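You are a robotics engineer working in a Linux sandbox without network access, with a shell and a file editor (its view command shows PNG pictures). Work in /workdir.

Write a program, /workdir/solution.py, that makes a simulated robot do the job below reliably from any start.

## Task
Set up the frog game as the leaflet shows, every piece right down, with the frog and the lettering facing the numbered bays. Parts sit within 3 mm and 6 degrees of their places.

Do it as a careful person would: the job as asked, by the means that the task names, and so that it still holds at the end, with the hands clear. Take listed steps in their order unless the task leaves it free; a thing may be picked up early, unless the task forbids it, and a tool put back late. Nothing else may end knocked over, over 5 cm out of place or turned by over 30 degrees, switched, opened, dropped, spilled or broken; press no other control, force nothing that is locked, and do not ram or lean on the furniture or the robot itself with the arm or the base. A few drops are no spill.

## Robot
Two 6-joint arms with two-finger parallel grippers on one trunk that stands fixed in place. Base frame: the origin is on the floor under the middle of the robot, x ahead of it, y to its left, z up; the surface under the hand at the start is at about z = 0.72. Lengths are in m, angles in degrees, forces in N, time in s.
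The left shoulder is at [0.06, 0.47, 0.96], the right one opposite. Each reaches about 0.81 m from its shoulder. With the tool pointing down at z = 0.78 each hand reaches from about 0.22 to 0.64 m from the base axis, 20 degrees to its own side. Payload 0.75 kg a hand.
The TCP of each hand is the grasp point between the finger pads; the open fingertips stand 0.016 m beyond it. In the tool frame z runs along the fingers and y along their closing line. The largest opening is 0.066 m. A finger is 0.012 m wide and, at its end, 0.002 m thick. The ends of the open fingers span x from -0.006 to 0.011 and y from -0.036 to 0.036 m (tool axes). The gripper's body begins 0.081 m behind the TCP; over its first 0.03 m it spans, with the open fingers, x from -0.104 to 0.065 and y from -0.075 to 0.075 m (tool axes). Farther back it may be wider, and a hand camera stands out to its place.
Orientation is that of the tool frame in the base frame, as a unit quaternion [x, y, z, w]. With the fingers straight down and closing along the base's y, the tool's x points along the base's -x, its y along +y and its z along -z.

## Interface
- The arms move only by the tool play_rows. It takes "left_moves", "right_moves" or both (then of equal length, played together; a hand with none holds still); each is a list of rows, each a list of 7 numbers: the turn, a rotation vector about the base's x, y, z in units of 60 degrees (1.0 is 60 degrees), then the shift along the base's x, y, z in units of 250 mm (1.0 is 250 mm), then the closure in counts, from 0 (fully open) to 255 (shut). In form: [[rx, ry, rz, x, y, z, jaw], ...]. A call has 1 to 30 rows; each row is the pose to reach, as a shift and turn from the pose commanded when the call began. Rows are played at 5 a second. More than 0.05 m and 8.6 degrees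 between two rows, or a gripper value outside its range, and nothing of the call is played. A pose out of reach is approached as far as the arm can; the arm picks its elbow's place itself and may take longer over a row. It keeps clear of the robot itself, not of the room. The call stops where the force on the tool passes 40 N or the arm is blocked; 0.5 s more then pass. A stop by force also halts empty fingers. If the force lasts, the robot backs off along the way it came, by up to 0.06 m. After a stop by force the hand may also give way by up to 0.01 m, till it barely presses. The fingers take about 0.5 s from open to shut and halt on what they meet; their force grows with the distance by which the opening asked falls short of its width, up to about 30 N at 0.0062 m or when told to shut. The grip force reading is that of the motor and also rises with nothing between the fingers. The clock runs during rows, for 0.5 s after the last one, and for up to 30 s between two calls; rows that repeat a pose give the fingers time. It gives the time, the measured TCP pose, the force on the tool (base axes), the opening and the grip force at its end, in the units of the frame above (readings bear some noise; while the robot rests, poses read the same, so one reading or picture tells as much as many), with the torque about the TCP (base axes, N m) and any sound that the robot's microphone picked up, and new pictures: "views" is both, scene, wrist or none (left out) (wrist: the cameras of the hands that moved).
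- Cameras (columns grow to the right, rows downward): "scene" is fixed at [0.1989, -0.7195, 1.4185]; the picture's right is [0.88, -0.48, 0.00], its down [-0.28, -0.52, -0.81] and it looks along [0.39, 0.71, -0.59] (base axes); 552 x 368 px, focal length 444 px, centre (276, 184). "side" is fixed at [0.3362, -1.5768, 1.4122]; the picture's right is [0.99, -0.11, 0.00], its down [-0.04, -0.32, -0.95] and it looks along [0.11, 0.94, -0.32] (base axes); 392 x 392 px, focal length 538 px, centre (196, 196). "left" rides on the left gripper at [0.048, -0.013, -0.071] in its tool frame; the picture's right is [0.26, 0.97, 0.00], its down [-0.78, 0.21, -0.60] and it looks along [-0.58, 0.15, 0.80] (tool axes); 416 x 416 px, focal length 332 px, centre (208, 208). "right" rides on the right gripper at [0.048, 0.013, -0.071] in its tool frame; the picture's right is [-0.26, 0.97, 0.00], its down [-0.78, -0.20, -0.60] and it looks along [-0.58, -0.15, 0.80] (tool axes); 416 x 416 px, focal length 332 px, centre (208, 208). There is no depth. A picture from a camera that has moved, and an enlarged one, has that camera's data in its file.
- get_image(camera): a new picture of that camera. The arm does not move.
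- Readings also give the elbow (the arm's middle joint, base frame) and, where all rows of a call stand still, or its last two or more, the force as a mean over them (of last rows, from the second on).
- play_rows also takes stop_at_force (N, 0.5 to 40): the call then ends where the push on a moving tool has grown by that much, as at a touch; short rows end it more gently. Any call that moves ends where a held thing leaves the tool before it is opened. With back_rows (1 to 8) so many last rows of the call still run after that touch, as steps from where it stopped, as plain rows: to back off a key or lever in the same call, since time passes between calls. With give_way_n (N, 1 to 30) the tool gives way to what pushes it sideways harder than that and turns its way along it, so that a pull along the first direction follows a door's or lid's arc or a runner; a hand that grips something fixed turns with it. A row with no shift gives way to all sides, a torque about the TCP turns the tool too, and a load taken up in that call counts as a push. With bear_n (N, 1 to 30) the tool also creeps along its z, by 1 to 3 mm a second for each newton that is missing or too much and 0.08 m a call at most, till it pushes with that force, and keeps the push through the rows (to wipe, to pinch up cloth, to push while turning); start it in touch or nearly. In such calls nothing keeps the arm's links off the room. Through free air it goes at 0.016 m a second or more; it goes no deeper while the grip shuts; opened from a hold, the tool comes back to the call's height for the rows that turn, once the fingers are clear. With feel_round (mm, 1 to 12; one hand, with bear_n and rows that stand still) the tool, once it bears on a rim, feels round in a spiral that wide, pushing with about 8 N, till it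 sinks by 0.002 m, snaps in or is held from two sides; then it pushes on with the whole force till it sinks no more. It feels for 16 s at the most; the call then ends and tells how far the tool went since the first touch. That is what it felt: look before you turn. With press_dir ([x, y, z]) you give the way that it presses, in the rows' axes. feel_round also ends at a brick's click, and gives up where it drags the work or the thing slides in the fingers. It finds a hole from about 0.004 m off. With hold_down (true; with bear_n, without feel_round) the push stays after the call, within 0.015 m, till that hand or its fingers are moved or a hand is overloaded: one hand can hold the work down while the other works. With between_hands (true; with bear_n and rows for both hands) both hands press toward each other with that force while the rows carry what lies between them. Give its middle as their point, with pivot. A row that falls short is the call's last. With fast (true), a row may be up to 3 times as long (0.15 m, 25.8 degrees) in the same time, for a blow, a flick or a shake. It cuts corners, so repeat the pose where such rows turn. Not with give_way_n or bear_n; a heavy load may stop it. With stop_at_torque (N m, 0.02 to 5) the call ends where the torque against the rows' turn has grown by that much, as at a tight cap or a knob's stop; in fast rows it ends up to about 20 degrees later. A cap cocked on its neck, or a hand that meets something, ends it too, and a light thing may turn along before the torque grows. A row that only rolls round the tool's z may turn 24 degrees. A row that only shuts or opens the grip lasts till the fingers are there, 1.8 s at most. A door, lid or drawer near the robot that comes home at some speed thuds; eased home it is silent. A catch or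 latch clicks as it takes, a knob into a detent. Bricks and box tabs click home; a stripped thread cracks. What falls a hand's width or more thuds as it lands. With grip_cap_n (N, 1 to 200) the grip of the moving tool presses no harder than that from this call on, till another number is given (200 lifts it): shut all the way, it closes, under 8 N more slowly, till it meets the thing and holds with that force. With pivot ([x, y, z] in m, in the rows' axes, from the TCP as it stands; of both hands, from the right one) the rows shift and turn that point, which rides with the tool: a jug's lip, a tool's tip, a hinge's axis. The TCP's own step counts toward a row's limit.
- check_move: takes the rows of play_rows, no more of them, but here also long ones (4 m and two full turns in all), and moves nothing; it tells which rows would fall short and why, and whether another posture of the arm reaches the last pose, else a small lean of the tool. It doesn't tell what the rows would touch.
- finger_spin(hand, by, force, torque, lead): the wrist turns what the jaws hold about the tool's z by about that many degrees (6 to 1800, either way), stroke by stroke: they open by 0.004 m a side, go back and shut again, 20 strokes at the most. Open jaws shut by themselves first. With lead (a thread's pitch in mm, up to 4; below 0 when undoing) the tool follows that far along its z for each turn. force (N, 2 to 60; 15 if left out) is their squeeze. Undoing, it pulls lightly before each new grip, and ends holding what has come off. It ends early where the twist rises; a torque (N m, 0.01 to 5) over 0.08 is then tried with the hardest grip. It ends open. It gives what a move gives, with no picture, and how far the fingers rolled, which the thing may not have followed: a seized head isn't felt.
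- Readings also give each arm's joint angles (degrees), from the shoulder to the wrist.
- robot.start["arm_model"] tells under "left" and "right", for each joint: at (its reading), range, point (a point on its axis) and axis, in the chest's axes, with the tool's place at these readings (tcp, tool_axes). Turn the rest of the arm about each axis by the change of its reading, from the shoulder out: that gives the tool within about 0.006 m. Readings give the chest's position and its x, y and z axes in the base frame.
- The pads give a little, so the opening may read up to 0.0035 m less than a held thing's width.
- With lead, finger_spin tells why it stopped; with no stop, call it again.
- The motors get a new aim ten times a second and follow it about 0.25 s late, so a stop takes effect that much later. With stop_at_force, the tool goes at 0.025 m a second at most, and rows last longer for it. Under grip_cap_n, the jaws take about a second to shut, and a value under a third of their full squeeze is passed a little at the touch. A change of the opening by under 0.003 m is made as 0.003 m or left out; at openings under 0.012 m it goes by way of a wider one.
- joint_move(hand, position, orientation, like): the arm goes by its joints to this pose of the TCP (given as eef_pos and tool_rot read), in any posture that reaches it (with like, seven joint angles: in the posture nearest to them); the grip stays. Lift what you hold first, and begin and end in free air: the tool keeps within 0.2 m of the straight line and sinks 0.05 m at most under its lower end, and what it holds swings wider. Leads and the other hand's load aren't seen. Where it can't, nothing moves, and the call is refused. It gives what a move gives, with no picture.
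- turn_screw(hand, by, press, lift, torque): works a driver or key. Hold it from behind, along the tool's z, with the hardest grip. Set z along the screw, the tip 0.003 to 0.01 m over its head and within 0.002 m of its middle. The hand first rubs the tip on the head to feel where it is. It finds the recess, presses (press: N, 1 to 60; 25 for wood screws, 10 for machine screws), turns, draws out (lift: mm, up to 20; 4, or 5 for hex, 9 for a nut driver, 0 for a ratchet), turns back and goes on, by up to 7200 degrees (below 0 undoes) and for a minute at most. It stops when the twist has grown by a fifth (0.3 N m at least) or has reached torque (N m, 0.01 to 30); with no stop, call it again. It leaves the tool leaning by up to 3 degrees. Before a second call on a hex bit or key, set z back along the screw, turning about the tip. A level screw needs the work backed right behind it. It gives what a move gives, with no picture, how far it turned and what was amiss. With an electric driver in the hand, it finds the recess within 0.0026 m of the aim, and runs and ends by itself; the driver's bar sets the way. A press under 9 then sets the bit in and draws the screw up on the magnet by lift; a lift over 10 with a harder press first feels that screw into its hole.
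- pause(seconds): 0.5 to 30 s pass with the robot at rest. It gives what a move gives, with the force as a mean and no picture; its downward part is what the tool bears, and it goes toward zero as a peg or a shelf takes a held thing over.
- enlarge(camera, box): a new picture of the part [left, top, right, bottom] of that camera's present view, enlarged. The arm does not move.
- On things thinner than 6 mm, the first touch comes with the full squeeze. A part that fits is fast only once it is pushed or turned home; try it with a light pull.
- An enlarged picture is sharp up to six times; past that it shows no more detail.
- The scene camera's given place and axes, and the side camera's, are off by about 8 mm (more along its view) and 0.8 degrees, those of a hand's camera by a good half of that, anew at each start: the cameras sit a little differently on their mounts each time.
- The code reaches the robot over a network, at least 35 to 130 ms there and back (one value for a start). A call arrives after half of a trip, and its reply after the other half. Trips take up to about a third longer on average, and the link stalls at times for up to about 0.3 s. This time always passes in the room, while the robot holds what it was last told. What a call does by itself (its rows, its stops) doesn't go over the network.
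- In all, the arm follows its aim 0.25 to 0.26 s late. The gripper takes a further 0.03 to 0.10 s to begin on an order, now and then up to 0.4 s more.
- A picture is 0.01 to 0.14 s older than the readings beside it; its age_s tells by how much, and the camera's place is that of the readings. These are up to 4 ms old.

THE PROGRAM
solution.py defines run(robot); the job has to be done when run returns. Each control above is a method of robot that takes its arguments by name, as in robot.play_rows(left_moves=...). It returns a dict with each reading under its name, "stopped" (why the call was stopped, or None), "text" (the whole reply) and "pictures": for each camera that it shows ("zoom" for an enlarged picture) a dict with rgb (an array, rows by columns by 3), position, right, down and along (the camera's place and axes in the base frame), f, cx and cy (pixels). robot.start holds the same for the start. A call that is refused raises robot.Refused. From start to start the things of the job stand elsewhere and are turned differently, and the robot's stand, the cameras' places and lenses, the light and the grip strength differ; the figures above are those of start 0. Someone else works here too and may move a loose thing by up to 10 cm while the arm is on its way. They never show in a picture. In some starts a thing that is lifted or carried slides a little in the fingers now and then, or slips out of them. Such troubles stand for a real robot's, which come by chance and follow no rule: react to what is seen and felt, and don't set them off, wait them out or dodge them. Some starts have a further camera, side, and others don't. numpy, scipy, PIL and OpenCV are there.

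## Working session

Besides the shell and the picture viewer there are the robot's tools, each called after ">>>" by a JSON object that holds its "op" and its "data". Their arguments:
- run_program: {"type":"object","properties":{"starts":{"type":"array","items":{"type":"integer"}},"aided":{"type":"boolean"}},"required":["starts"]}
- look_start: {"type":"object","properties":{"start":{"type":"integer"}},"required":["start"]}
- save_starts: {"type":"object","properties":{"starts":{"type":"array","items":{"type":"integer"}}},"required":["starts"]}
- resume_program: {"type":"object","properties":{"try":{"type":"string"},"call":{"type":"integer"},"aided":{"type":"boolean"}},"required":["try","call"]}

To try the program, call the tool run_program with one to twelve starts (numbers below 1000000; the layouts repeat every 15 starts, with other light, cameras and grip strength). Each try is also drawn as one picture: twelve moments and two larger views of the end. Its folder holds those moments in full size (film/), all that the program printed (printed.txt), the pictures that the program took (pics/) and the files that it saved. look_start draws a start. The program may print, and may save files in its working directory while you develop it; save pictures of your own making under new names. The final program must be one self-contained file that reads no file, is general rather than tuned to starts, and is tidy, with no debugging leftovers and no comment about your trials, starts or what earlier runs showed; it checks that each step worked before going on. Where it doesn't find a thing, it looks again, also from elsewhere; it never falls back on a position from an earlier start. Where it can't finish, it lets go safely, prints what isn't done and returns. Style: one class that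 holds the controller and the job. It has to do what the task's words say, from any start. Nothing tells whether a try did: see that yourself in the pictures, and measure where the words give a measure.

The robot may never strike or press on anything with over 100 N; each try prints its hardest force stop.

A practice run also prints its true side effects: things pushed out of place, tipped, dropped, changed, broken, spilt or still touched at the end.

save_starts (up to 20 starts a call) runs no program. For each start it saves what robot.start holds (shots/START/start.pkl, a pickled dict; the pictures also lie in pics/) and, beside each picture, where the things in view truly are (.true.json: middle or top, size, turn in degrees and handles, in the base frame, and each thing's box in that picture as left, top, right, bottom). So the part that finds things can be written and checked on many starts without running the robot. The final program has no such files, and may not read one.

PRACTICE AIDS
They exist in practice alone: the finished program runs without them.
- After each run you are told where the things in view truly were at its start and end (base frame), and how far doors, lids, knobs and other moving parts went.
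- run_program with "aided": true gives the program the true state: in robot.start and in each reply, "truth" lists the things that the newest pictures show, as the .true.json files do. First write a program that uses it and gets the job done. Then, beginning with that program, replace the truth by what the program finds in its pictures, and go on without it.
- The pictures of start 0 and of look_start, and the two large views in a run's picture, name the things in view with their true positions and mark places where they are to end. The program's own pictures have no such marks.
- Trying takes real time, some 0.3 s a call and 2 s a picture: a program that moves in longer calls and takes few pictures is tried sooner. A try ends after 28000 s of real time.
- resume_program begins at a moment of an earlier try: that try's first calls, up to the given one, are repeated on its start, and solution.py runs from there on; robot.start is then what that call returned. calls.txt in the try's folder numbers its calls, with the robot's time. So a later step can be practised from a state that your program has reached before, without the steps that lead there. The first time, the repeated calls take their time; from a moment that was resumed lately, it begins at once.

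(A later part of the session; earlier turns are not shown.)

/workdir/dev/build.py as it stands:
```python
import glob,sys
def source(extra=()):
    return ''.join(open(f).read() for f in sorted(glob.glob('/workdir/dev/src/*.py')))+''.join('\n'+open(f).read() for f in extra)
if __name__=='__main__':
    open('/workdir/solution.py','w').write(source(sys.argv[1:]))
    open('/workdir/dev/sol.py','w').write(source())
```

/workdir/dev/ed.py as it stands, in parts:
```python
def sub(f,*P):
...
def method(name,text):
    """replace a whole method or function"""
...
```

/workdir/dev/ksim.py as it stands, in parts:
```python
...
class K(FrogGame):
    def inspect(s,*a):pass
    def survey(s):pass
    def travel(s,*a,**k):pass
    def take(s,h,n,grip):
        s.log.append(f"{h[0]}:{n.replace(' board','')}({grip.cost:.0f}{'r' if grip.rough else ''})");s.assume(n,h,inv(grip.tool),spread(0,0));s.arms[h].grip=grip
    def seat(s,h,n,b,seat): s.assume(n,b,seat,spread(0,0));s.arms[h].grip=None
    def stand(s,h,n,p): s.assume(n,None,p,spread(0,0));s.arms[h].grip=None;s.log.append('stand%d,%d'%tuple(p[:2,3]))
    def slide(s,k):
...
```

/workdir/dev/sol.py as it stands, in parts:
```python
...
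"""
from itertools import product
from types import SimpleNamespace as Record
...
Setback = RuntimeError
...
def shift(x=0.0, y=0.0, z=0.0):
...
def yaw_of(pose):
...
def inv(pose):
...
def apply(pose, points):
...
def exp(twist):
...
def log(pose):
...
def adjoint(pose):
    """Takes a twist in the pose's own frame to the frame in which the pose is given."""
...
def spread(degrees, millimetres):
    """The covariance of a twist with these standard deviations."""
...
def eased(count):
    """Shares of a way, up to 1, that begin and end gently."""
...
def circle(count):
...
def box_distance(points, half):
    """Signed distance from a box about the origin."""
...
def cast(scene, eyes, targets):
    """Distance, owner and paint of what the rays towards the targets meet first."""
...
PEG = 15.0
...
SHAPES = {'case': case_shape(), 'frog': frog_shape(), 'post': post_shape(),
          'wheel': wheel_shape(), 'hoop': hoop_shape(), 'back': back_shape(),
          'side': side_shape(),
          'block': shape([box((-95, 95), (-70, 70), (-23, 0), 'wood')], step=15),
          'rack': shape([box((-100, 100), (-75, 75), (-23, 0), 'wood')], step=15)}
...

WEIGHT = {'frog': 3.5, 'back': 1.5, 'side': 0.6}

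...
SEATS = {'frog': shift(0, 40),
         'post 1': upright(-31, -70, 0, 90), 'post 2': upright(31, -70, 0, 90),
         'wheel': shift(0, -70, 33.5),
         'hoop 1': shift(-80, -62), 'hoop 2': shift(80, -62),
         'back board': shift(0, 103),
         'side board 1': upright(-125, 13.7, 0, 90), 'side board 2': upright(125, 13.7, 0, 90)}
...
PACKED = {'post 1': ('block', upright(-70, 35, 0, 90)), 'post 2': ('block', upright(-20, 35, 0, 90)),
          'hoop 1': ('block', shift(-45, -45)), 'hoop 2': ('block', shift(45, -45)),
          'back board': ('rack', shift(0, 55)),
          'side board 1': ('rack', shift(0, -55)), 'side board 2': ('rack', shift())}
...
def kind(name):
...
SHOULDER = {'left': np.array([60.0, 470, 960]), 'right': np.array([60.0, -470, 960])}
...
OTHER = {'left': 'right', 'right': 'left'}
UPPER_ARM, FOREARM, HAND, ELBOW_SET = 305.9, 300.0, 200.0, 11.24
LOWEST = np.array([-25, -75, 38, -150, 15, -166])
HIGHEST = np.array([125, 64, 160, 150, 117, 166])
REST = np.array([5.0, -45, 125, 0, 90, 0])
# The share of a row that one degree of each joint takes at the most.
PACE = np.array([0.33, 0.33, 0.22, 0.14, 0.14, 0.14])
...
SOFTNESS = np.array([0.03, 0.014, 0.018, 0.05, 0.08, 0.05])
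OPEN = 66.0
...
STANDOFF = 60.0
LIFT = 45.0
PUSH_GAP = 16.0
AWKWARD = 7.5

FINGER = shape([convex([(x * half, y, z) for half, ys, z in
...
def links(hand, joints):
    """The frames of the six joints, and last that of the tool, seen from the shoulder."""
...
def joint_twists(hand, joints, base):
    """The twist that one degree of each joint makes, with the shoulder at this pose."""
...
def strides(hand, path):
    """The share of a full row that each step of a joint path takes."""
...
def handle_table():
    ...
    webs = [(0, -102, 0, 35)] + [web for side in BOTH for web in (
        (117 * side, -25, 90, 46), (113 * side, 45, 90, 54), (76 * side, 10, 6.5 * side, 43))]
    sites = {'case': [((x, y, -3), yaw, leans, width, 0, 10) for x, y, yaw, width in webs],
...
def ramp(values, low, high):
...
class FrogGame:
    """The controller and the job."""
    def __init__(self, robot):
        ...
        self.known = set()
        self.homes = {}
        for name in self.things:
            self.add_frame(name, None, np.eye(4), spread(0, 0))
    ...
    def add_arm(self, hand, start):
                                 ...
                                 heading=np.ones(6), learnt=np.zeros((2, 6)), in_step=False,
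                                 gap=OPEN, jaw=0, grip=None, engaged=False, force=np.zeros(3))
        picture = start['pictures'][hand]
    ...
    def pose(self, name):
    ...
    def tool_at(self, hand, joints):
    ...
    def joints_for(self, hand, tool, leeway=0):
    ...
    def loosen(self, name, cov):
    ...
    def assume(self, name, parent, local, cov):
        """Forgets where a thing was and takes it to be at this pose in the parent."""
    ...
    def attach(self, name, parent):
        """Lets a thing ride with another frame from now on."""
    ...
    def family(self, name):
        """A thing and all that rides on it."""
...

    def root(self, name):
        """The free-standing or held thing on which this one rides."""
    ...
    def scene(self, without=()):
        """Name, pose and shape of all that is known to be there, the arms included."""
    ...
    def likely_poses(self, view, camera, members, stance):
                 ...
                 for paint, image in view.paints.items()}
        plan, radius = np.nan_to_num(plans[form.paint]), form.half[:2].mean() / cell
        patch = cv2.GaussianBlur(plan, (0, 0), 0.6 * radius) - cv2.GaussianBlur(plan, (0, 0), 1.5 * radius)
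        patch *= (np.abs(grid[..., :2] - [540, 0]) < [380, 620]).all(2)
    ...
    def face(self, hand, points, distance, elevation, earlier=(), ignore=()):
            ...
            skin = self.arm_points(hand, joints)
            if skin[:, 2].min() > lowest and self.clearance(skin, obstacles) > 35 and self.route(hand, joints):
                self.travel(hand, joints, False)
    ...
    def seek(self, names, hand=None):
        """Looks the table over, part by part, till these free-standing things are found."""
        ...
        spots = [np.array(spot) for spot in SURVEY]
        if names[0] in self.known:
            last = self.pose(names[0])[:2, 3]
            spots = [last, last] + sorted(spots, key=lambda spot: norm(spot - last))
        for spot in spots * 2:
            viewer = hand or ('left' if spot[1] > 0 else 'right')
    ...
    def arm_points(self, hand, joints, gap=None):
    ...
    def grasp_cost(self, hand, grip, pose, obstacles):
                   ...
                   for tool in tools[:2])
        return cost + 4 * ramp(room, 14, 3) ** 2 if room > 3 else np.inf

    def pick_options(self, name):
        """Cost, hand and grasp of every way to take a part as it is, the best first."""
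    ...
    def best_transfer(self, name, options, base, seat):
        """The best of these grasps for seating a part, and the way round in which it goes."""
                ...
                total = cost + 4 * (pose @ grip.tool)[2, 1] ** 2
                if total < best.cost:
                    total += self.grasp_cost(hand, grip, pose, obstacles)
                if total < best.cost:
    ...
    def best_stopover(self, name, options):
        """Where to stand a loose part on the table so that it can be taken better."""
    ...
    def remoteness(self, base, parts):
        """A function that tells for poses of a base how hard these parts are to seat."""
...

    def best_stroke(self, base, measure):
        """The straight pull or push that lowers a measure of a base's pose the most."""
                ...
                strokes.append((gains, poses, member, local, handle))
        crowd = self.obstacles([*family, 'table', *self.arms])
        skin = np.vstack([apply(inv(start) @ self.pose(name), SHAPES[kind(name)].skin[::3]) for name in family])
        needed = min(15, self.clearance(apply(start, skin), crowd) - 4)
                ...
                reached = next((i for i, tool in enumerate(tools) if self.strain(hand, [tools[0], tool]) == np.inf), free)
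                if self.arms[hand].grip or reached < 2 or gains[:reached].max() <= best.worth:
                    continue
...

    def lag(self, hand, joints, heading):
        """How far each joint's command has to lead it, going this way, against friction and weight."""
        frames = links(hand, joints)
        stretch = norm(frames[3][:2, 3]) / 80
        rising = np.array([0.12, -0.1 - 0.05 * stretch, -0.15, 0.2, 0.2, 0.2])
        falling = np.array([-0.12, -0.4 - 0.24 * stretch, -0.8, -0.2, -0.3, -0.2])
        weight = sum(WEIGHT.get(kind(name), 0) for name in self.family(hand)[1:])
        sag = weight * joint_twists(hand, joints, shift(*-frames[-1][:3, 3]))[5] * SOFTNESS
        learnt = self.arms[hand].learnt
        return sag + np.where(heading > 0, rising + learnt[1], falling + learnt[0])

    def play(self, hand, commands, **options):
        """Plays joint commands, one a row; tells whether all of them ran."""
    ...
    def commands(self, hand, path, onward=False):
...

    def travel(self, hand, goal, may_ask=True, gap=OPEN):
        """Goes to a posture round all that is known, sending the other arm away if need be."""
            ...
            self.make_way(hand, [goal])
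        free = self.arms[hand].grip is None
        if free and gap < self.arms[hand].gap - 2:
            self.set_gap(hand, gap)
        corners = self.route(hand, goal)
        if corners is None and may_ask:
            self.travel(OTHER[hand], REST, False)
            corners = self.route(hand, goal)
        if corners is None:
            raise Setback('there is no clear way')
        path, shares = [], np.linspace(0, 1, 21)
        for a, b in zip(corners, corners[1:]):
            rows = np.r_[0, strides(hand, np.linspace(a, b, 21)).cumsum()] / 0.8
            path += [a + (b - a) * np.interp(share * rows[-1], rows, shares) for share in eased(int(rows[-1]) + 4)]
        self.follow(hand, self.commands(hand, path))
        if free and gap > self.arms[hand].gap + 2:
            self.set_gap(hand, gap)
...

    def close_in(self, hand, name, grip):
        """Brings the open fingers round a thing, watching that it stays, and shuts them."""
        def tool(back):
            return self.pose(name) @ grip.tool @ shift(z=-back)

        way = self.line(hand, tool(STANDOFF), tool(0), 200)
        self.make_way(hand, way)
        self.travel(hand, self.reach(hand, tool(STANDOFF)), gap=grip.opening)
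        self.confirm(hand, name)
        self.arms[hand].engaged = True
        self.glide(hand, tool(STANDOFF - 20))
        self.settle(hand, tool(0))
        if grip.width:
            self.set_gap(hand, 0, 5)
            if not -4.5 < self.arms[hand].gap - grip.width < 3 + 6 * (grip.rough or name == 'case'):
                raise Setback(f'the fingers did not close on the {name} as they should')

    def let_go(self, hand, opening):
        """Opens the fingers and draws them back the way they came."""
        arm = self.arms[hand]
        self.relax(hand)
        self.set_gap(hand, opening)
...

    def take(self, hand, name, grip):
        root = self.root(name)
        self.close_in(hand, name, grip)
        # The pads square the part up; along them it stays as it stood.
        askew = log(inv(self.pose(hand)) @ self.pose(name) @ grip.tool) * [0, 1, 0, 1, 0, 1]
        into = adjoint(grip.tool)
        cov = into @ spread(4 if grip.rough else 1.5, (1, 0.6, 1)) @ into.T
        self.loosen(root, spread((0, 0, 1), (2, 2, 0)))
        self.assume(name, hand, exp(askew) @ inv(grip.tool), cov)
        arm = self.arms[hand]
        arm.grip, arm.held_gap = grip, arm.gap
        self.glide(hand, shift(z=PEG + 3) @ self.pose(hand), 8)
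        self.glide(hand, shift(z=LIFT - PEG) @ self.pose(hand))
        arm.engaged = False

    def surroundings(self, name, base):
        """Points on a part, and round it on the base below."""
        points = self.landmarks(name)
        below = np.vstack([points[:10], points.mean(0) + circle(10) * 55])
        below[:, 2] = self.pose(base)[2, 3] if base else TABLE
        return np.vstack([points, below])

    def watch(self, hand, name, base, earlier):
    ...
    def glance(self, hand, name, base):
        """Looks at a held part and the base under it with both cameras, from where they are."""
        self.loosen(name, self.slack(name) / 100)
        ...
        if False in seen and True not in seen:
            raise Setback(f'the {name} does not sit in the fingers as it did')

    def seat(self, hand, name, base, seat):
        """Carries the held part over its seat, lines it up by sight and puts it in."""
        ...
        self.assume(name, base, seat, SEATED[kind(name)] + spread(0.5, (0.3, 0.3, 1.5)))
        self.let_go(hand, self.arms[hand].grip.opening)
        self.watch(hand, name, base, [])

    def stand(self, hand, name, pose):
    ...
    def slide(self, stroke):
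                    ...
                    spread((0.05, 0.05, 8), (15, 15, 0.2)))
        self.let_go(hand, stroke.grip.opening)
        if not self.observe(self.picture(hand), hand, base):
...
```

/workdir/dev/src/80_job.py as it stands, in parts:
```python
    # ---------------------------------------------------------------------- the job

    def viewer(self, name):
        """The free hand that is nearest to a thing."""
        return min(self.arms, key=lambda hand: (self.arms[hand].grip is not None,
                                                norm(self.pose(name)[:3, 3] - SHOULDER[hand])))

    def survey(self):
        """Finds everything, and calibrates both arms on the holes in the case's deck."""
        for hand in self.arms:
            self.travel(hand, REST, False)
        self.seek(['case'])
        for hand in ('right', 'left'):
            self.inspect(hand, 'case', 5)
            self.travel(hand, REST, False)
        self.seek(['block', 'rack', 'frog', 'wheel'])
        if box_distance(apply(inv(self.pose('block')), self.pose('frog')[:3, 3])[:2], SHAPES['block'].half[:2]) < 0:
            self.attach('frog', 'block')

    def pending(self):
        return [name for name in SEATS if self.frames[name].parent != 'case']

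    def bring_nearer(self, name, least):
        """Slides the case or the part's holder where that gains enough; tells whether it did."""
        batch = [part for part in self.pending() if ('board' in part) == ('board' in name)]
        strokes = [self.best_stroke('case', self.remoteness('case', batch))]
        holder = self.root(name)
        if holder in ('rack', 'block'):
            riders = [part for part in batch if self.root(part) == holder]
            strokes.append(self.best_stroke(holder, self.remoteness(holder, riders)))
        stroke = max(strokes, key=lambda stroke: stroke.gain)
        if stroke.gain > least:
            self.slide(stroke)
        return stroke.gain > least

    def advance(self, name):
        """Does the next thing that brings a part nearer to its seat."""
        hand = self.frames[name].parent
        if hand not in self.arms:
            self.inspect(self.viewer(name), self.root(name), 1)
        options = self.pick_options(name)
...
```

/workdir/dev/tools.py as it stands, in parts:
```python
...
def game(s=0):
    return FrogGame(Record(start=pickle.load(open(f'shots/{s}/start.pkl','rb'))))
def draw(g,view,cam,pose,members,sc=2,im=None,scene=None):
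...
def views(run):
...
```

```bash
cd /workdir && cat > tmp/e.py <<'E'
import sys;sys.path.insert(0,'dev')
from ed import *
method('lag','''
    def lag(self, hand, joints, heading):
        """How far each joint's command has to lead it, going this way, against friction and weight."""
        frames = links(hand, joints)
        stretch = max(norm(apply(frames[-1], [0, 0, -0.7 * HAND])[:2]) / 500, 0.45)
        rising = np.array([0.12, -0.1 - 0.25 * stretch, 0, 0.2, 0.1, 0.2])
        falling = np.array([-0.12, 0.4 - 2.4 * stretch, -0.85, -0.2, -0.35, -0.2])
        weight = sum(WEIGHT.get(kind(name), 0) for name in self.family(hand)[1:])
        sag = weight * joint_twists(hand, joints, shift(*-frames[-1][:3, 3]))[5] * SOFTNESS
        learnt = self.arms[hand].learnt
        return sag + 0.6 * np.abs(sag) * heading + np.where(heading > 0, rising + learnt[1], falling + learnt[0])
''')
method('route','''
    def route(self, hand, goal, effort):
        """Corners of a joint path that keeps the arm and its load clear, or None."""
        load = self.family(hand)[1:]
        obstacles = self.obstacles([hand, *load])
        carried = [apply(self.frames[name].local, SHAPES[kind(name)].skin) for name in load]

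        def room(joints):
            points = [apply(self.tool_at(hand, joints), skin) for skin in carried]
            return self.gaps(np.vstack([self.arm_points(hand, joints), *points]), obstacles, 40)

        def clear(a, b):
            # Near its ends, the path may be as tight as they are.
            length, done = 45 * np.abs(b - a) @ PACE + 1e-6, 0
            while done < length:
                joints = a + (b - a) * done / length
                need = np.min([np.minimum(0.8 * gaps, gaps - 2) + 20 * ramp(np.abs(joints - end) @ PACE, 1, 6)
                               for end, gaps in ends], axis=0)
                spare = (room(joints) - np.minimum(need, 20)).min()
                if spare < 0:
                    return False
                done += spare + 14
            return True

        def shortened(corners):
            skip = next((i for i in range(len(corners) - 1, 1, -1) if clear(corners[0], corners[i])), 1)
            return corners[:1] + shortened(corners[skip:]) if corners else []

        start = self.joints(hand)
        ends = [(start, room(start)), (goal, room(goal))]
        if clear(start, goal):
            return [start, goal]
        # Two trees of paths grow from the ends, first straight up and then at random.
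        trees = [[start]], [[goal]]
        for attempt in range(effort):
            side, wild = attempt % 2, attempt >= 8
            branch = trees[side][self.random.integers(len(trees[side])) if wild else -1]
            step = HOIST + wild * self.random.normal(size=6) * self.random.uniform(1, 6) / PACE
            branch = branch + [np.clip(branch[-1] + step, LOWEST, HIGHEST)]
            if clear(branch[-1], branch[-2]):
                trees[side].append(branch)
                other = min(trees[1 - side], key=lambda path: np.abs(path[-1] - branch[-1] - HOIST) @ PACE)
                if clear(branch[-1], other[-1]):
                    return shortened(other + branch[::-1] if side else branch + other[::-1])
        return None
''')
sub('60',"""        corners = self.route(hand, goal)
        if corners is None and may_ask:
            self.travel(OTHER[hand], REST, False)
            corners = self.route(hand, goal)
""","""        corners = self.route(hand, goal, 30)
        if corners is None and may_ask:
            self.travel(OTHER[hand], REST, False)
        corners = corners or self.route(hand, goal, 1500)
""")
sub('45',"self.route(hand, joints):","self.route(hand, joints, 30):")
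sub('20',"# The share of a row","# A step of the joints that raises the tool.\nHOIST = np.array([0.0, -9, 0, 0, 7, 0])\n# The share of a row",
 "WEIGHT = {'frog': 3.5,","WEIGHT = {'frog': 5.0,","6.5 * side, 43)","6.5 * side, 39)")
E
python3 tmp/e.py; cat > tmp/t.py <<'E'
import sys;sys.path.insert(0,'dev')
from tools import *
import os
print(os.listdir('runs/019_start108'))
v=list(views('019_start110'))[-1];g=restore(v)
o=g.pick_options('back board');d=g.best_transfer('back board',o,'case',SEATS['back board']);h=d.hand
print(v['n'],d.cost,h)
tool=shift(z=48)@g.pose('back board')@d.grip.tool;a=g.arms[h];a.read=g.reach(h,tool)-a.offsets;a.gap=9
g.assume('back board',h,inv(d.grip.tool),spread(0,0))
goal=g.reach(h,shift(z=45)@g.pose('case')@d.seat@d.grip.tool);print(g.joints(h),goal,g.joints(OTHER[h]))
for e in (8,30,300):
    t=time.time();r=g.route(h,goal,e);print(e,time.time()-t,r and np.array(r).round())
E
python3 tmp/t.py; tail -12 runs/019_start108/dbg.txt | cut -c1-150 | head -10;  grep -E "SETBACK|SEAT|TAKE" runs/019_start110/dbg.txt | tail -4
```

```text
['dbg.txt', 'film', 'calls.txt', 'views.pkl', 'solution.py', 'printed.txt', 'pics', 'film.png']
70 6.178087171452331 left
[  2.18  51.09  48.44  39.96  70.86 -82.23] [ 75.83  23.11  92.1  -43.33  70.4  105.85] [  47.88   49.84   42.53   -6.16   81.65 -143.88]
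8 0.4256763458251953 [[  2.  51.  48.  40.  71. -82.]
 [  2.  33.  48.  40.  85. -82.]
 [ 76.  14.  92. -43.  77. 106.]
 [ 76.  23.  92. -43.  70. 106.]]
30 0.4260857105255127 [[  2.  51.  48.  40.  71. -82.]
 [  2.  33.  48.  40.  85. -82.]
 [ 76.  14.  92. -43.  77. 106.]
 [ 76.  23.  92. -43.  70. 106.]]
300 0.5264945030212402 [[  2.  51.  48.  40.  71. -82.]
 [  2.  33.  48.  40.  85. -82.]
 [ 76.  14.  92. -43.  77. 106.]
 [ 76.  23.  92. -43.  70. 106.]]
  File "solution.py", line 1663, in run
    self.survey()
    ~~~~~~~~~~~^^
  File "solution.py", line 1581, in survey
    self.travel(hand, REST, False)
    ~~~~~~~~~~~^^^^^^^^^^^^^^^^^^^
  File "solution.py", line 1380, in travel
    raise Setback('there is no clear way')
RuntimeError: there is no clear way

[243 637s] SEAT left back board case (345.4,84.4,782.1 y13.0)
[244 640s] SETBACK RuntimeError('there is no clear way') [8.7, 66.0]
[244 640s] SEAT left back board case (345.4,84.4,782.1 y13.0)
[245 642s] SETBACK RuntimeError('there is no clear way') [8.7, 66.0]
```

```bash
cd /workdir && cat > tmp/e.py <<'E'
import sys;sys.path.insert(0,'dev')
from ed import *
sub('30',"gap=OPEN, jaw=0, grip=None, engaged=False, force=np.zeros(3))","gap=OPEN, jaw=0, grip=None, engaged=False, force=np.zeros(3))",
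"        self.homes = {}\n","        self.done = set()\n        self.homes = {}\n        self.failures = Counter()\n        self.moves = Counter()\n",
'''    def root(self, name):''','''    def held(self, hand):
        return next(iter(self.family(hand)[1:]), None)

    def root(self, name):''')
sub('10',"from itertools import product","from collections import Counter\nfrom itertools import product")
sub('50',"if self.arms[hand].grip or reached","if self.held(hand) or reached",
"        return cost + 4 * ramp(room, 14, 3) ** 2 if room > 3 else np.inf","        return cost + 4 * ramp(room, 14, 3) ** 2 + self.failures[hand, id(grip)] if room > 3 else np.inf",
"""                if total < best.cost:
                    best = Record(cost=total, hand=hand, grip=grip, seat=seat @ twin)""",
"""                if total < best.cost and name == 'frog':
                    # With this load, a stretched arm's friction reads as a collision.
                    bend = self.joints_for(hand, pose @ grip.tool)[2]
                    total += 6 * ramp(bend, LADEN_BEND + 6, LADEN_BEND - 4) if bend > LADEN_BEND - 4 else np.inf
                if total < best.cost:
                    best = Record(cost=total, hand=hand, grip=grip, seat=seat @ twin)""",
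"def best_stroke(self, base, measure):","def best_stroke(self, base, measure, ignore=()):",
"crowd = self.obstacles([*family, 'table', *self.arms])\n        skin","crowd = self.obstacles([*family, *ignore, 'table', *self.arms])\n        skin")
sub('20',"AWKWARD = 7.5","AWKWARD = 7.5\nLADEN_BEND = 60.0")
sub('60',"free = self.arms[hand].grip is None","free = not self.held(hand)")
method('close_in','''
    def close_in(self, hand, name, grip):
        """Brings the open fingers round a thing, watching that it stays, and shuts them."""
        def tool(back):
            return self.pose(name) @ grip.tool @ shift(z=-back)

        arm = self.arms[hand]
        self.failures[hand, id(grip)] += 1
        self.make_way(hand, self.line(hand, tool(STANDOFF), tool(0), 200))
        self.travel(hand, self.reach(hand, tool(STANDOFF)), gap=grip.opening)
        self.confirm(hand, name)
        arm.grip, arm.engaged = grip, True
        self.glide(hand, tool(STANDOFF - 20))
        self.confirm(hand, name)
        self.settle(hand, tool(0))
        if grip.width:
            self.set_gap(hand, 0, 5)
            if not max(grip.width - 4.5, 0.6) < arm.gap < grip.width + 3 + 6 * (grip.rough or name == 'case'):
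                raise Setback(f'the fingers did not close on the {name} as they should')
        self.failures[hand, id(grip)] -= 1
''')
method('let_go','''
    def let_go(self, hand):
        """Opens the fingers and draws them back the way they came."""
        arm = self.arms[hand]
        self.relax(hand)
        self.set_gap(hand, arm.grip.opening)
        arm.engaged = False
        self.glide(hand, self.pose(hand) @ shift(z=-STANDOFF), 40)
''')
method('take','''
    def take(self, hand, name, grip):
        """Grips a part and lifts it clear."""
        root = self.root(name)
        self.close_in(hand, name, grip)
        # The pads square the part up; along them it stays as it stood.
        askew = log(inv(self.pose(hand)) @ self.pose(name) @ grip.tool) * [0, 1, 0, 1, 0, 1]
        into = adjoint(grip.tool)
        cov = into @ spread(4 if grip.rough else 1.5, (1, 0.6, 1)) @ into.T
        self.loosen(root, spread((0, 0, 1), (2, 2, 0)))
        self.assume(name, hand, exp(askew) @ inv(grip.tool), cov)
        fold = LADEN_BEND + 2 - self.joints(hand)[2]
        if root == 'frog' and fold > 2:
            # Shoulder and elbow work in turn, or their friction would read as a collision.
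            self.sweep(hand, [self.joints(hand), self.joints(hand) + HOIST * (0.9 + fold / 18) - [0, 0, 1, 0, 0, 0]], 0.15)
            self.arms[hand].engaged = False
            self.travel(hand, self.joints(hand) + [0, 1, fold, 0, -0.8 * fold, 0])
        else:
            self.glide(hand, shift(z=PEG + 3) @ self.pose(hand), 8)
            self.glide(hand, shift(z=LIFT - PEG) @ self.pose(hand))
            self.arms[hand].engaged = False
''')
sub('60','''        path, shares = [], np.linspace(0, 1, 21)
        for a, b in zip(corners, corners[1:]):
            rows = np.r_[0, strides(hand, np.linspace(a, b, 21)).cumsum()] / 0.8
            path += [a + (b - a) * np.interp(share * rows[-1], rows, shares) for share in eased(int(rows[-1]) + 4)]
        self.follow(hand, self.commands(hand, path))
''','''        self.sweep(hand, corners, 0.8 if free else 0.6)
''','''    def travel(self''','''    def sweep(self, hand, corners, pace):
        """Moves the joints from corner to corner, at this share of their full speed."""
        path, shares = [], np.linspace(0, 1, 21)
        for a, b in zip(corners, corners[1:]):
            rows = np.r_[0, strides(hand, np.linspace(a, b, 21)).cumsum()] / pace
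            path += [a + (b - a) * np.interp(share * rows[-1], rows, shares) for share in eased(int(rows[-1]) + 4)]
        self.follow(hand, self.commands(hand, path))

    def travel(self''')
sub('70',"""        self.let_go(hand, self.arms[hand].grip.opening)
        self.watch(hand, name, base, [])
""","""        self.let_go(hand)
        self.glance(hand, name, base)
        if (self.frames[name].local - seat)[2, 3] > 2:
            raise Setback(f'the {name} is not right down')
""","self.let_go(hand, self.arms[hand].grip.opening)","self.let_go(hand)","self.let_go(hand, stroke.grip.opening)","self.let_go(hand)",
'''            raise Setback(f'the {name} does not sit in the fingers as it did')

    def seat''','''            raise Setback(f'the {name} is not where it should be')

    def seat''',"Looks at a held part and the base","Looks at a part and the base")
open('dev/src/80_job.py','w').write('''    # ---------------------------------------------------------------------- the job

    def viewer(self, name):
        """The free hand that is nearest to a thing."""
        return min(self.arms, key=lambda hand: (bool(self.held(hand)),
                                                norm(self.pose(name)[:3, 3] - SHOULDER[hand])))

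    def withdraw(self):
        for hand in sorted(self.arms, key=lambda hand: not self.route(hand, REST, 30)):
            self.travel(hand, REST, False)

    def survey(self):
        """Finds everything, and calibrates both arms on the holes in the case's deck."""
        self.withdraw()
        self.seek(['case'])
        for hand in ('right', 'left'):
            self.inspect(hand, 'case', 5)
            self.travel(hand, REST, False)
        self.seek(['block', 'rack', 'frog', 'wheel'])
        if box_distance(apply(inv(self.pose('block')), self.pose('frog')[:3, 3])[:2], SHAPES['block'].half[:2]) < 0:
            self.attach('frog', 'block')

    def pending(self):
        return [name for name in SEATS if name not in self.done]

    def bring_nearer(self, name, least):
        """Slides the case or the part's holder where that gains enough; tells whether it did."""
        batch = [part for part in self.pending() if ('board' in part) == ('board' in name)]
        strokes = [self.best_stroke('case', self.remoteness('case', batch))]
        holder = self.root(name)
        if holder in ('rack', 'block'):
            riders = [part for part in batch if self.root(part) == holder]
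            strokes.append(self.best_stroke(holder, self.remoteness(holder, riders)))
        stroke = max(strokes, key=lambda stroke: stroke.gain)
        if stroke.gain > least:
            self.slide(stroke)
        return stroke.gain > least

    def make_room(self, name):
        """Slides a holder away from where the case would best stand for this part."""
        measure = self.remoteness('case', [name])
        wanted = {holder: self.best_stroke('case', measure, self.family(holder)) for holder in ('block', 'rack')}
        holder = max(wanted, key=lambda holder: wanted[holder].gain)
        if not wanted[holder].gain:
            raise Setback(f'no grasp takes the {name} to its seat')
        skin = apply(wanted[holder].move @ self.pose('case'), SHAPES['case'].skin)

        def in_the_way(poses):
            gaps = [box_distance(apply(inv(pose), skin)[:, :2], SHAPES[holder].half[:2]) for pose in poses]
            return norm(np.maximum(30 - np.array(gaps), 0), 4, axis=1) / 5

        stroke = self.best_stroke(holder, in_the_way)
        self.slide(stroke if stroke.gain else wanted[holder])

    def put_back(self, hand, name):
        """Stands the held part on the table, or in the socket that it came in."""
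        options = self.pick_options(name)
        way = self.best_transfer(name, options, *PACKED[name]) if name in PACKED else self.best_stopover(name, options)
        if way.cost == np.inf:
            raise Setback(f'there is no place for the {name}')
        if name in PACKED:
            self.seat(hand, name, PACKED[name][0], way.seat)
        else:
            self.stand(hand, name, way.pose)

    def fetch(self, name):
        """Takes a part, or else does something that makes it easier to take or to seat."""
        self.inspect(self.viewer(name), self.root(name), 1)
        options = self.pick_options(name)
        direct = self.best_transfer(name, options, 'case', SEATS[name])
        if direct.cost > AWKWARD:
            if self.bring_nearer(name, 9):
                return
            stopover = Record(cost=np.inf) if name in PACKED else self.best_stopover(name, options)
            if stopover.cost < np.inf and stopover.later < min(AWKWARD, direct.cost - 3) and direct.cost > options[0][0] + 3:
                self.take(stopover.hand, name, stopover.grip)
                return self.stand(stopover.hand, name, stopover.pose)
        if direct.cost < np.inf:
            self.take(direct.hand, name, direct.grip)
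        elif not self.bring_nearer(name, 2):
            self.make_room(name)

    def advance(self, name):
        """Does the next thing that brings a part nearer to its seat."""
        hand = self.frames[name].parent
        if hand not in self.arms:
            return self.fetch(name)
        way = self.best_transfer(name, self.pick_options(name), 'case', SEATS[name])
        if way.cost == np.inf or self.moves[name] % 5 == 0:
            return self.put_back(hand, name)
        self.seat(hand, name, 'case', way.seat)
        self.done.add(name)

    def set_up(self):
        for name in SEATS:
            while name not in self.done and self.moves[name] < 24:
                self.moves[name] += 1
                self.advance(name)

    def tidy_up(self):
        """Slides what was pulled into reach back to where it stood."""
        for base, home in [*reversed(self.homes.items())] * 2:
            corners = circle(4) * 110

            def astray(poses):
                return np.array([norm(apply(pose, corners) - apply(home, corners)) / 8 for pose in poses])

            for _ in range(6):
                error = inv(home) @ self.pose(base)
                if norm(error[:2, 3]) < 30 and abs(yaw_of(error)) < 18:
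                    break
                self.inspect(self.viewer(base), base, 1)
                stroke = self.best_stroke(base, astray)
                if not stroke.gain:
                    break
                self.slide(stroke)

    def back_off(self):
        """Gets the hands clear of whatever they were at, keeping what they still hold."""
        for hand, arm in self.arms.items():
            name = self.held(hand)
            if name:
                self.relax(hand)
                if arm.gap < arm.grip.width / 4:
                    self.attach(name, None)
                    self.known.remove(name)
            if arm.engaged and self.held(hand):
                arm.engaged = False
                self.glide(hand, shift(z=LIFT - PEG) @ self.pose(hand), 15)
            elif arm.engaged:
                self.let_go(hand)

    def take_stock(self):
        """Looks anew at the things still needed, and seeks those that are gone."""
        laden = any(self.held(hand) for hand in self.arms)
        for name in dict.fromkeys(['case', *([] if laden else map(self.root, self.pending()))]):
            if name not in self.known:
                self.seek([name])
            self.inspect(self.viewer(name), self.root(name), 1)

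    def persist(self, step, tries, *recovery):
        """Repeats a step till it runs through, recovering in between; tells whether it did."""
        for attempt in range(tries):
            try:
                for action in (self.back_off, *recovery, step) if attempt else (step,):
                    action()
                return True
            except (Setback, self.robot.Refused) as trouble:
                print('Setback:', trouble)
        return False

    def run(self):
        if self.persist(self.survey, 4):
            self.persist(self.set_up, 6, self.take_stock)
            if not self.pending():
                self.persist(self.tidy_up, 6)
        self.persist(self.withdraw, 4)
        print('Not done: ' + ', '.join(self.pending()) if self.pending() else 'The game is set up.')


def run(robot):
    FrogGame(robot).run()
''')
sub('45',"        if names[0] in self.known:\n            last = self.pose(names[0])[:2, 3]\n","        last = self.pose(names[0])[:2, 3]\n        if last.any():\n",
"""        plan, radius = np.nan_to_num(plans[form.paint]), form.half[:2].mean() / cell
""","""        plan = np.nan_to_num([plans[SHAPES[kind(name)].paint] for name, _ in members]).max(0)
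        plan[plan > 0.1] *= cast(self.scene([name for name, _ in members]), camera[:3, 3], grid[plan > 0.1])[1] == ''
        radius = form.half[:2].mean() / cell
""")
E
python3 tmp/e.py && python3 dev/build.py dev/debug.py && sed -i 's/s.arms\[h\].grip=None;//; s/;s.arms\[h\].grip=None//; s/    def travel(s,\*a,\*\*k):pass/    def travel(s,*a,**k):pass\n    def withdraw(s):pass/' dev/ksim.py && (OMP_NUM_THREADS=1 timeout 500 python3 dev/ksim.py 2 4 6 7 8 > tmp/k1.txt 2>&1 & OMP_NUM_THREADS=1 timeout 500 python3 dev/ksim.py 9 10 13 14 > tmp/k2.txt 2>&1; wait); cat tmp/k1.txt tmp/k2.txt | uniq | sed -E 's/(\[. push [^]]*\] ?){2,}/[pushes] /' | cut -c1-420
```

```text
The game is set up.
2 [r pull case 326,-21,-91] r:frog(0) r:post 1(0) r:post 2(0) r:wheel(4) r:hoop 1(0) r:hoop 2(0) l:back(1) l:side 1(0) [r push case 297,74,-89] l:side 2(1) [pushes] {'case': 2} 14
The game is set up.
4 [l pull case 326,59,179] r:frog(0) r:post 1(1) r:post 2(1) r:wheel(5) [l pull case 317,54,179] [r push block 589,-231,-112] [r pull case 350,-74,-160] r:hoop 1(1) r:hoop 1(1) r:hoop 2(0) [r pull case 317,54,179] l:back(1) l:side 1(0) l:side 2(0) [pushes] {'case': 20, 'block': 98} 27
The game is set up.
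6 [l pull case 351,33,-159] r:frog(0) [r pull block 569,-335,-88] r:post 1(3) r:post 2(1) r:wheel(0) [r pull case 380,-119,-137] r:hoop 1(0) r:hoop 2(0) [r pull case 338,90,-168] [l pull rack 555,419,-106] l:back(1) l:side 1(0) l:side 2(0) [pushes] {'case': 17, 'block': 7, 'rack': 23} 24
The game is set up.
7 [l pull case 467,38,-94] l:frog(1) r:post 1(3) r:post 2(1) r:wheel(4) r:hoop 1(3) r:hoop 2(0) [r pull case 347,120,-114] l:back(0) l:side 1(0) l:side 2(0) [pushes] {'case': 3} 10
Traceback (most recent call last):
  File "/workdir/dev/sol.py", line 1752, in persist
    action()
    ~~~~~~^^
  File "/workdir/dev/sol.py", line 1704, in set_up
    self.advance(name)
    ~~~~~~~~~~~~^^^^^^
  File "/workdir/dev/sol.py", line 1693, in advance
    return self.fetch(name)
           ~~~~~~~~~~^^^^^^
  File "/workdir/dev/sol.py", line 1687, in fetch
    self.make_room(name)
    ~~~~~~~~~~~~~~^^^^^^
  File "/workdir/dev/sol.py", line 1651, in make_room
    raise Setback(f'no grasp takes the {name} to its seat')
RuntimeError: no grasp takes the wheel to its seat

During handling of the above exception, another exception occurred:

Traceback (most recent call last):
  File "/workdir/dev/ksim.py", line 18, in <module>
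    try:g.run()
        ~~~~~^^
  File "/workdir/dev/sol.py", line 1760, in run
    self.persist(self.set_up, 6, self.take_stock)
    ~~~~~~~~~~~~^^^^^^^^^^^^^^^^^^^^^^^^^^^^^^^^^
  File "/workdir/dev/sol.py", line 1754, in persist
    except (Setback, self.robot.Refused) as trouble:
                     ^^^^^^^^^^^^^^^^^^
AttributeError: 'types.SimpleNamespace' object has no attribute 'Refused'
8 [l pull case 340,17,-89] r:frog(1) [r pull block 518,-347,-123] r:post 1(0) r:post 2(0) {'case': 88, 'block': 209} 13
The game is set up.
9 [r pull case 420,123,66] [l pull case 297,102,91] [l pull case 304,38,85] r:frog(0) stand475,-394 r:frog(1) r:post 1(1) r:post 2(2) r:wheel(3) r:hoop 1(0) r:hoop 2(3) l:back(1) l:side 1(1) l:side 2(0) [pushes] {'case': 3} 17
The game is set up.
10 [l pull case 330,59,176] r:frog(4r) stand507,-452 r:frog(0) r:post 1(1) r:post 2(1) r:wheel(1) [pushes] [r pull case 354,-55,-170] r:hoop 1(1) r:hoop 1(1) r:hoop 2(0) [r pull case 324,49,173] [l pull rack 557,426,-108] l:back(1) l:side 1(1) l:side 2(0) [l push rack 586,418,-108] [r push block 465,-221,-129] [r push block 459,-213,-128] [r push case 386,152,172] [l push case 414,92,177] [r push case 450,137,174] [r
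The game is set up.
13 [r pull case 412,-93,17] r:frog(0) r:post 1(0) r:post 2(0) r:wheel(4) r:hoop 1(0) r:hoop 2(0) l:back(1) [r push case 350,-28,16] l:side 1(0) l:side 2(1) [pushes] {'case': 18} 16
The game is set up.
14 [l pull case 342,63,-72] r:frog(0) stand562,-395 r:frog(3) r:post 1(0) r:post 2(0) r:wheel(0) r:hoop 1(1) r:hoop 2(0) l:back(0) l:side 1(0) [r push case 327,114,-78] l:side 2(0) [pushes] {'case': 9} 18
```

```bash
cd /workdir && cat > tmp/e.py <<'E'
import sys;sys.path.insert(0,'dev')
from ed import *
sub('80',"        if way.cost == np.inf or self.moves[name] % 5 == 0:\n","        self.tries[name] += 1\n        if way.cost == np.inf or self.tries[name] % 4 == 0:\n")
sub('30',"        self.moves = Counter()\n","        self.moves = Counter()\n        self.tries = Counter()\n")
E
python3 tmp/e.py; sed -i "s/Record(start=pickle/Record(Refused=OSError,start=pickle/" dev/tools.py; python3 dev/build.py dev/debug.py
```

```text
(no output)
```

>>> {"op": "run_program", "data": {"starts": [125,127,132,133,134,122], "aided": true}}

```text
start 125: the program ran to its end; ended at 1150 s after 454 calls; force stops 1, the hardest at 40 N; side effects: none; picture: runs/021_start125/film.png
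truly, at the start (base frame, m): frog game case middle [0.373, -0.011, 0.751], turned 14.0 degrees; back board middle [0.678, 0.289, 0.795], turned -73.0 degrees; side board middle [0.625, 0.273, 0.778], turned -73.0 degrees; side board middle [0.572, 0.258, 0.778], turned -73.0 degrees; brass hoop middle [0.432, -0.296, 0.763], turned -127.0 degrees; mill post middle [0.51, -0.325, 0.758], turned -127.0 degrees; brass hoop middle [0.377, -0.367, 0.763], turned -127.0 degrees; mill post middle [0.48, -0.364, 0.758], turned -127.0 degrees; mill wheel middle [0.677, -0.196, 0.735], turned -158.0 degrees; iron frog middle [0.65, -0.399, 0.765], turned -64.0 degrees; fittings block middle [0.44, -0.359, 0.731], turned -127.0 degrees
truly, at the end (base frame, m): frog game case middle [0.363, -0.006, 0.751], turned 1.0 degrees; back board middle [0.361, 0.097, 0.834], turned 1.0 degrees; side board middle [0.488, 0.011, 0.817], turned 91.0 degrees; side board middle [0.238, 0.005, 0.817], turned 91.0 degrees; brass hoop middle [0.285, -0.07, 0.802], turned -179.0 degrees; mill post middle [0.334, -0.077, 0.797], turned 1.0 degrees; brass hoop middle [0.445, -0.066, 0.802], turned 1.0 degrees; mill post middle [0.396, -0.075, 0.797], turned 1.0 degrees; mill wheel middle [0.365, -0.076, 0.816], turned -179.0 degrees; iron frog middle [0.363, 0.028, 0.812], turned 1.0 degrees; fittings block middle [0.439, -0.359, 0.731], turned -127.0 degrees
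Setback: the frog did not go in
Setback: the hoop 1 did not go in
Setback: the back board is not where it was
The game is set up.
calls 454 pics 143 cpu 47

start 127: the program ran to its end; ended at 1733 s after 685 calls; force stops 0; side effects: none; picture: runs/021_start127/film.png
truly, at the start (base frame, m): frog game case middle [0.547, 0.036, 0.751], turned -95.0 degrees; back board middle [0.531, 0.361, 0.795], turned -93.0 degrees; side board middle [0.476, 0.364, 0.778], turned -93.0 degrees; side board middle [0.421, 0.367, 0.778], turned -93.0 degrees; brass hoop middle [0.45, -0.202, 0.763], turned -98.0 degrees; mill post middle [0.533, -0.188, 0.758], turned -98.0 degrees; brass hoop middle [0.438, -0.291, 0.763], turned -98.0 degrees; mill post middle [0.526, -0.237, 0.758], turned -98.0 degrees; mill wheel middle [0.672, -0.223, 0.735], turned 69.0 degrees; iron frog middle [0.284, 0.004, 0.765], turned 97.0 degrees; fittings block middle [0.489, -0.252, 0.731], turned -98.0 degrees; board rack middle [0.476, 0.364, 0.731], turned -93.0 degrees
truly, at the end (base frame, m): frog game case middle [0.302, 0.075, 0.751], turned -88.0 degrees; back board middle [0.404, 0.077, 0.834], turned -88.0 degrees; side board middle [0.318, -0.05, 0.817], turned 2.0 degrees; side board middle [0.312, 0.2, 0.817], turned 1.0 degrees; brass hoop middle [0.238, 0.153, 0.802], turned -88.0 degrees; mill post middle [0.231, 0.104, 0.797], turned -88.0 degrees; brass hoop middle [0.242, -0.007, 0.802], turned 91.0 degrees; mill post middle [0.233, 0.042, 0.797], turned -88.0 degrees; mill wheel middle [0.232, 0.074, 0.816], turned 92.0 degrees; iron frog middle [0.335, 0.075, 0.812], turned -88.0 degrees; board rack middle [0.476, 0.364, 0.731], turned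 -93.0 degrees
Setback: cannot find: case
Setback: cannot find: case
Setback: cannot find: case
Setback: cannot find: case
Setback: the case is not where it was
Setback: the left arm was stopped
Setback: there is no clear way
The game is set up.
calls 684 pics 249 cpu 253

start 132: the program ran to its end; ended at 677 s after 261 calls; force stops 0; side effects: frog mill is still touched; picture: runs/021_start132/film.png
truly, at the start (base frame, m): frog game case middle [0.38, 0.058, 0.751], turned -99.0 degrees; back board middle [0.574, 0.37, 0.795], turned -109.0 degrees; side board middle [0.522, 0.387, 0.778], turned -109.0 degrees; side board middle [0.469, 0.405, 0.778], turned -109.0 degrees; brass hoop middle [0.579, -0.245, 0.763], turned -82.0 degrees; mill post middle [0.655, -0.209, 0.758], turned -82.0 degrees; brass hoop middle [0.591, -0.334, 0.763], turned -82.0 degrees; mill post middle [0.662, -0.259, 0.758], turned -82.0 degrees; mill wheel middle [0.458, -0.198, 0.735], turned -78.0 degrees; iron frog middle [0.319, -0.173, 0.765], turned 168.0 degrees; fittings block middle [0.63, -0.283, 0.731], turned -82.0 degrees
truly, at the end (base frame, m): frog game case middle [0.305, 0.018, 0.751], turned -86.0 degrees; back board middle [0.574, 0.37, 0.795], turned -109.0 degrees; side board middle [0.522, 0.387, 0.778], turned -109.0 degrees; side board middle [0.469, 0.405, 0.778], turned -109.0 degrees; brass hoop middle [0.578, -0.246, 0.763], turned -82.0 degrees; mill post middle [0.233, 0.044, 0.797], turned -87.0 degrees; brass hoop middle [0.59, -0.335, 0.763], turned -82.0 degrees; mill post middle [0.237, -0.017, 0.797], turned -86.0 degrees; mill wheel middle [0.22, -0.456, 1.052], turned 4.0 degrees; iron frog middle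 [0.339, 0.021, 0.812], turned -86.0 degrees
Setback: the post 1 does not sit in the fingers as it did
Setback: the case is not where it was
Setback: the case is not where it was
Setback: the case is not where it was
Setback: the post 2 does not sit in the fingers as it did
Setback: the case is not where it was
Not done: wheel, hoop 1, hoop 2, back board, side board 1, side board 2
calls 261 pics 80 cpu 36

start 133: the program ran to its end; ended at 1007 s after 413 calls; force stops 0; side effects: none; picture: runs/021_start133/film.png
truly, at the start (base frame, m): frog game case middle [0.495, -0.062, 0.751], turned 21.0 degrees; back board middle [0.446, 0.246, 0.795], turned -102.0 degrees; side board middle [0.392, 0.257, 0.778], turned -102.0 degrees; side board middle [0.338, 0.268, 0.778], turned -102.0 degrees; brass hoop middle [0.449, -0.326, 0.763], turned -91.0 degrees; mill post middle [0.529, -0.302, 0.758], turned -91.0 degrees; brass hoop middle [0.447, -0.416, 0.763], turned -91.0 degrees; mill post middle [0.528, -0.352, 0.758], turned -91.0 degrees; mill wheel middle [0.71, -0.333, 0.735], turned 150.0 degrees; iron frog middle [0.526, -0.427, 0.773], turned -91.0 degrees; fittings block middle [0.493, -0.372, 0.731], turned -91.0 degrees; board rack middle [0.392, 0.257, 0.731], turned -102.0 degrees
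truly, at the end (base frame, m): frog game case middle [0.497, -0.08, 0.751], turned 22.0 degrees; back board middle [0.459, 0.015, 0.834], turned 22.0 degrees; side board middle [0.608, -0.021, 0.817], turned 112.0 degrees; side board middle [0.375, -0.114, 0.817], turned 112.0 degrees; brass hoop middle [0.445, -0.167, 0.802], turned 22.0 degrees; mill post middle [0.493, -0.156, 0.797], turned 22.0 degrees; brass hoop middle [0.594, -0.108, 0.802], turned -158.0 degrees; mill post middle [0.551, -0.134, 0.797], turned -159.0 degrees; mill wheel middle [0.522, -0.145, 0.816], turned -158.0 degrees; iron frog middle [0.484, -0.049, 0.812], turned 22.0 degrees; board rack middle [0.392, 0.257, 0.731], turned -102.0 degrees; fittings block middle [0.492, -0.372, 0.731], turned -90.0 degrees
The game is set up.
calls 413 pics 128 cpu 47

start 134: the program ran to its end; ended at 569 s after 202 calls; force stops 0; side effects: frog post1 is still touched; picture: runs/021_start134/film.png
truly, at the start (base frame, m): frog game case middle [0.508, 0.064, 0.751], turned -98.0 degrees; back board middle [0.483, 0.376, 0.795], turned -118.0 degrees; side board middle [0.434, 0.402, 0.778], turned -118.0 degrees; side board middle [0.386, 0.428, 0.778], turned -118.0 degrees; brass hoop middle [0.378, -0.167, 0.763], turned -95.0 degrees; mill post middle [0.46, -0.149, 0.758], turned -95.0 degrees; brass hoop middle [0.37, -0.257, 0.763], turned -95.0 degrees; mill post middle [0.456, -0.199, 0.758], turned -95.0 degrees; mill wheel middle [0.559, -0.203, 0.735], turned -158.0 degrees; iron frog middle [0.563, -0.374, 0.765], turned 172.0 degrees; fittings block middle [0.419, -0.216, 0.731], turned -95.0 degrees
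truly, at the end (base frame, m): frog game case middle [0.325, 0.031, 0.751], turned -79.0 degrees; back board middle [0.483, 0.376, 0.795], turned -118.0 degrees; side board middle [0.434, 0.402, 0.778], turned -118.0 degrees; side board middle [0.386, 0.428, 0.778], turned -118.0 degrees; brass hoop middle [0.377, -0.167, 0.763], turned -95.0 degrees; mill post middle [0.22, -0.457, 1.053], turned -85.0 degrees; brass hoop middle [0.37, -0.257, 0.763], turned -95.0 degrees; mill post middle [0.455, -0.199, 0.758], turned -95.0 degrees; mill wheel middle [0.559, -0.203, 0.735], turned -158.0 degrees; iron frog middle [0.359, 0.038, 0.812], turned -78.0 degrees; board rack middle [0.434, 0.402, 0.731], turned -118.0 degrees
Setback: the post 1 is not where it should be
Setback: the post 1 does not sit in the fingers as it did
Setback: the post 1 does not sit in the fingers as it did
Setback: the post 1 did not go in
Setback: the case is not where it was
Setback: the case is not where it was
Not done: post 1, post 2, wheel, hoop 1, hoop 2, back board, side board 1, side board 2
calls 202 pics 61 cpu 36

start 122: the program ran to its end; ended at 877 s after 266 calls; force stops 0; side effects: none; picture: runs/021_start122/film.png
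truly, at the start (base frame, m): frog game case middle [0.536, -0.022, 0.751], turned -91.0 degrees; back board middle [0.594, 0.265, 0.795], turned -106.0 degrees; side board middle [0.542, 0.28, 0.778], turned -106.0 degrees; side board middle [0.489, 0.295, 0.778], turned -106.0 degrees; brass hoop middle [0.386, -0.232, 0.763], turned -92.0 degrees; mill post middle [0.467, -0.21, 0.758], turned -92.0 degrees; brass hoop middle [0.383, -0.322, 0.763], turned -92.0 degrees; mill post middle [0.465, -0.26, 0.758], turned -92.0 degrees; mill wheel middle [0.735, -0.305, 0.735], turned 77.0 degrees; iron frog middle [0.566, -0.394, 0.765], turned -89.0 degrees; fittings block middle [0.43, -0.279, 0.731], turned -92.0 degrees; board rack middle [0.542, 0.28, 0.731], turned -106.0 degrees
truly, at the end (base frame, m): frog game case middle [0.372, -0.001, 0.751], turned -72.0 degrees; back board middle [0.594, 0.266, 0.795], turned -107.0 degrees; side board middle [0.541, 0.281, 0.778], turned -106.0 degrees; side board middle [0.489, 0.296, 0.778], turned -106.0 degrees; brass hoop middle [0.289, 0.057, 0.802], turned 108.0 degrees; mill post middle [0.296, 0.008, 0.797], turned -72.0 degrees; brass hoop middle [0.383, -0.323, 0.763], turned -91.0 degrees; mill post middle [0.315, -0.051, 0.797], turned -72.0 degrees; mill wheel middle [0.306, -0.022, 0.816], turned 107.0 degrees; iron frog middle [0.405, 0.01, 0.812], turned -72.0 degrees; board rack middle [0.541, 0.281, 0.731], turned -106.0 degrees; fittings block middle [0.429, -0.279, 0.731], turned -91.0 degrees
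Setback: the right arm does not reach
Setback: the right arm does not reach
Setback: cannot get a view of the block
Setback: cannot get a view of the block
Setback: cannot get a view of the block
Setback: cannot get a view of the block
Setback: there is no clear way
Setback: there is no clear way
Setback: there is no clear way
Setback: there is no clear way
Not done: hoop 1, hoop 2, back board, side board 1, side board 2
calls 266 pics 83 cpu 785
```

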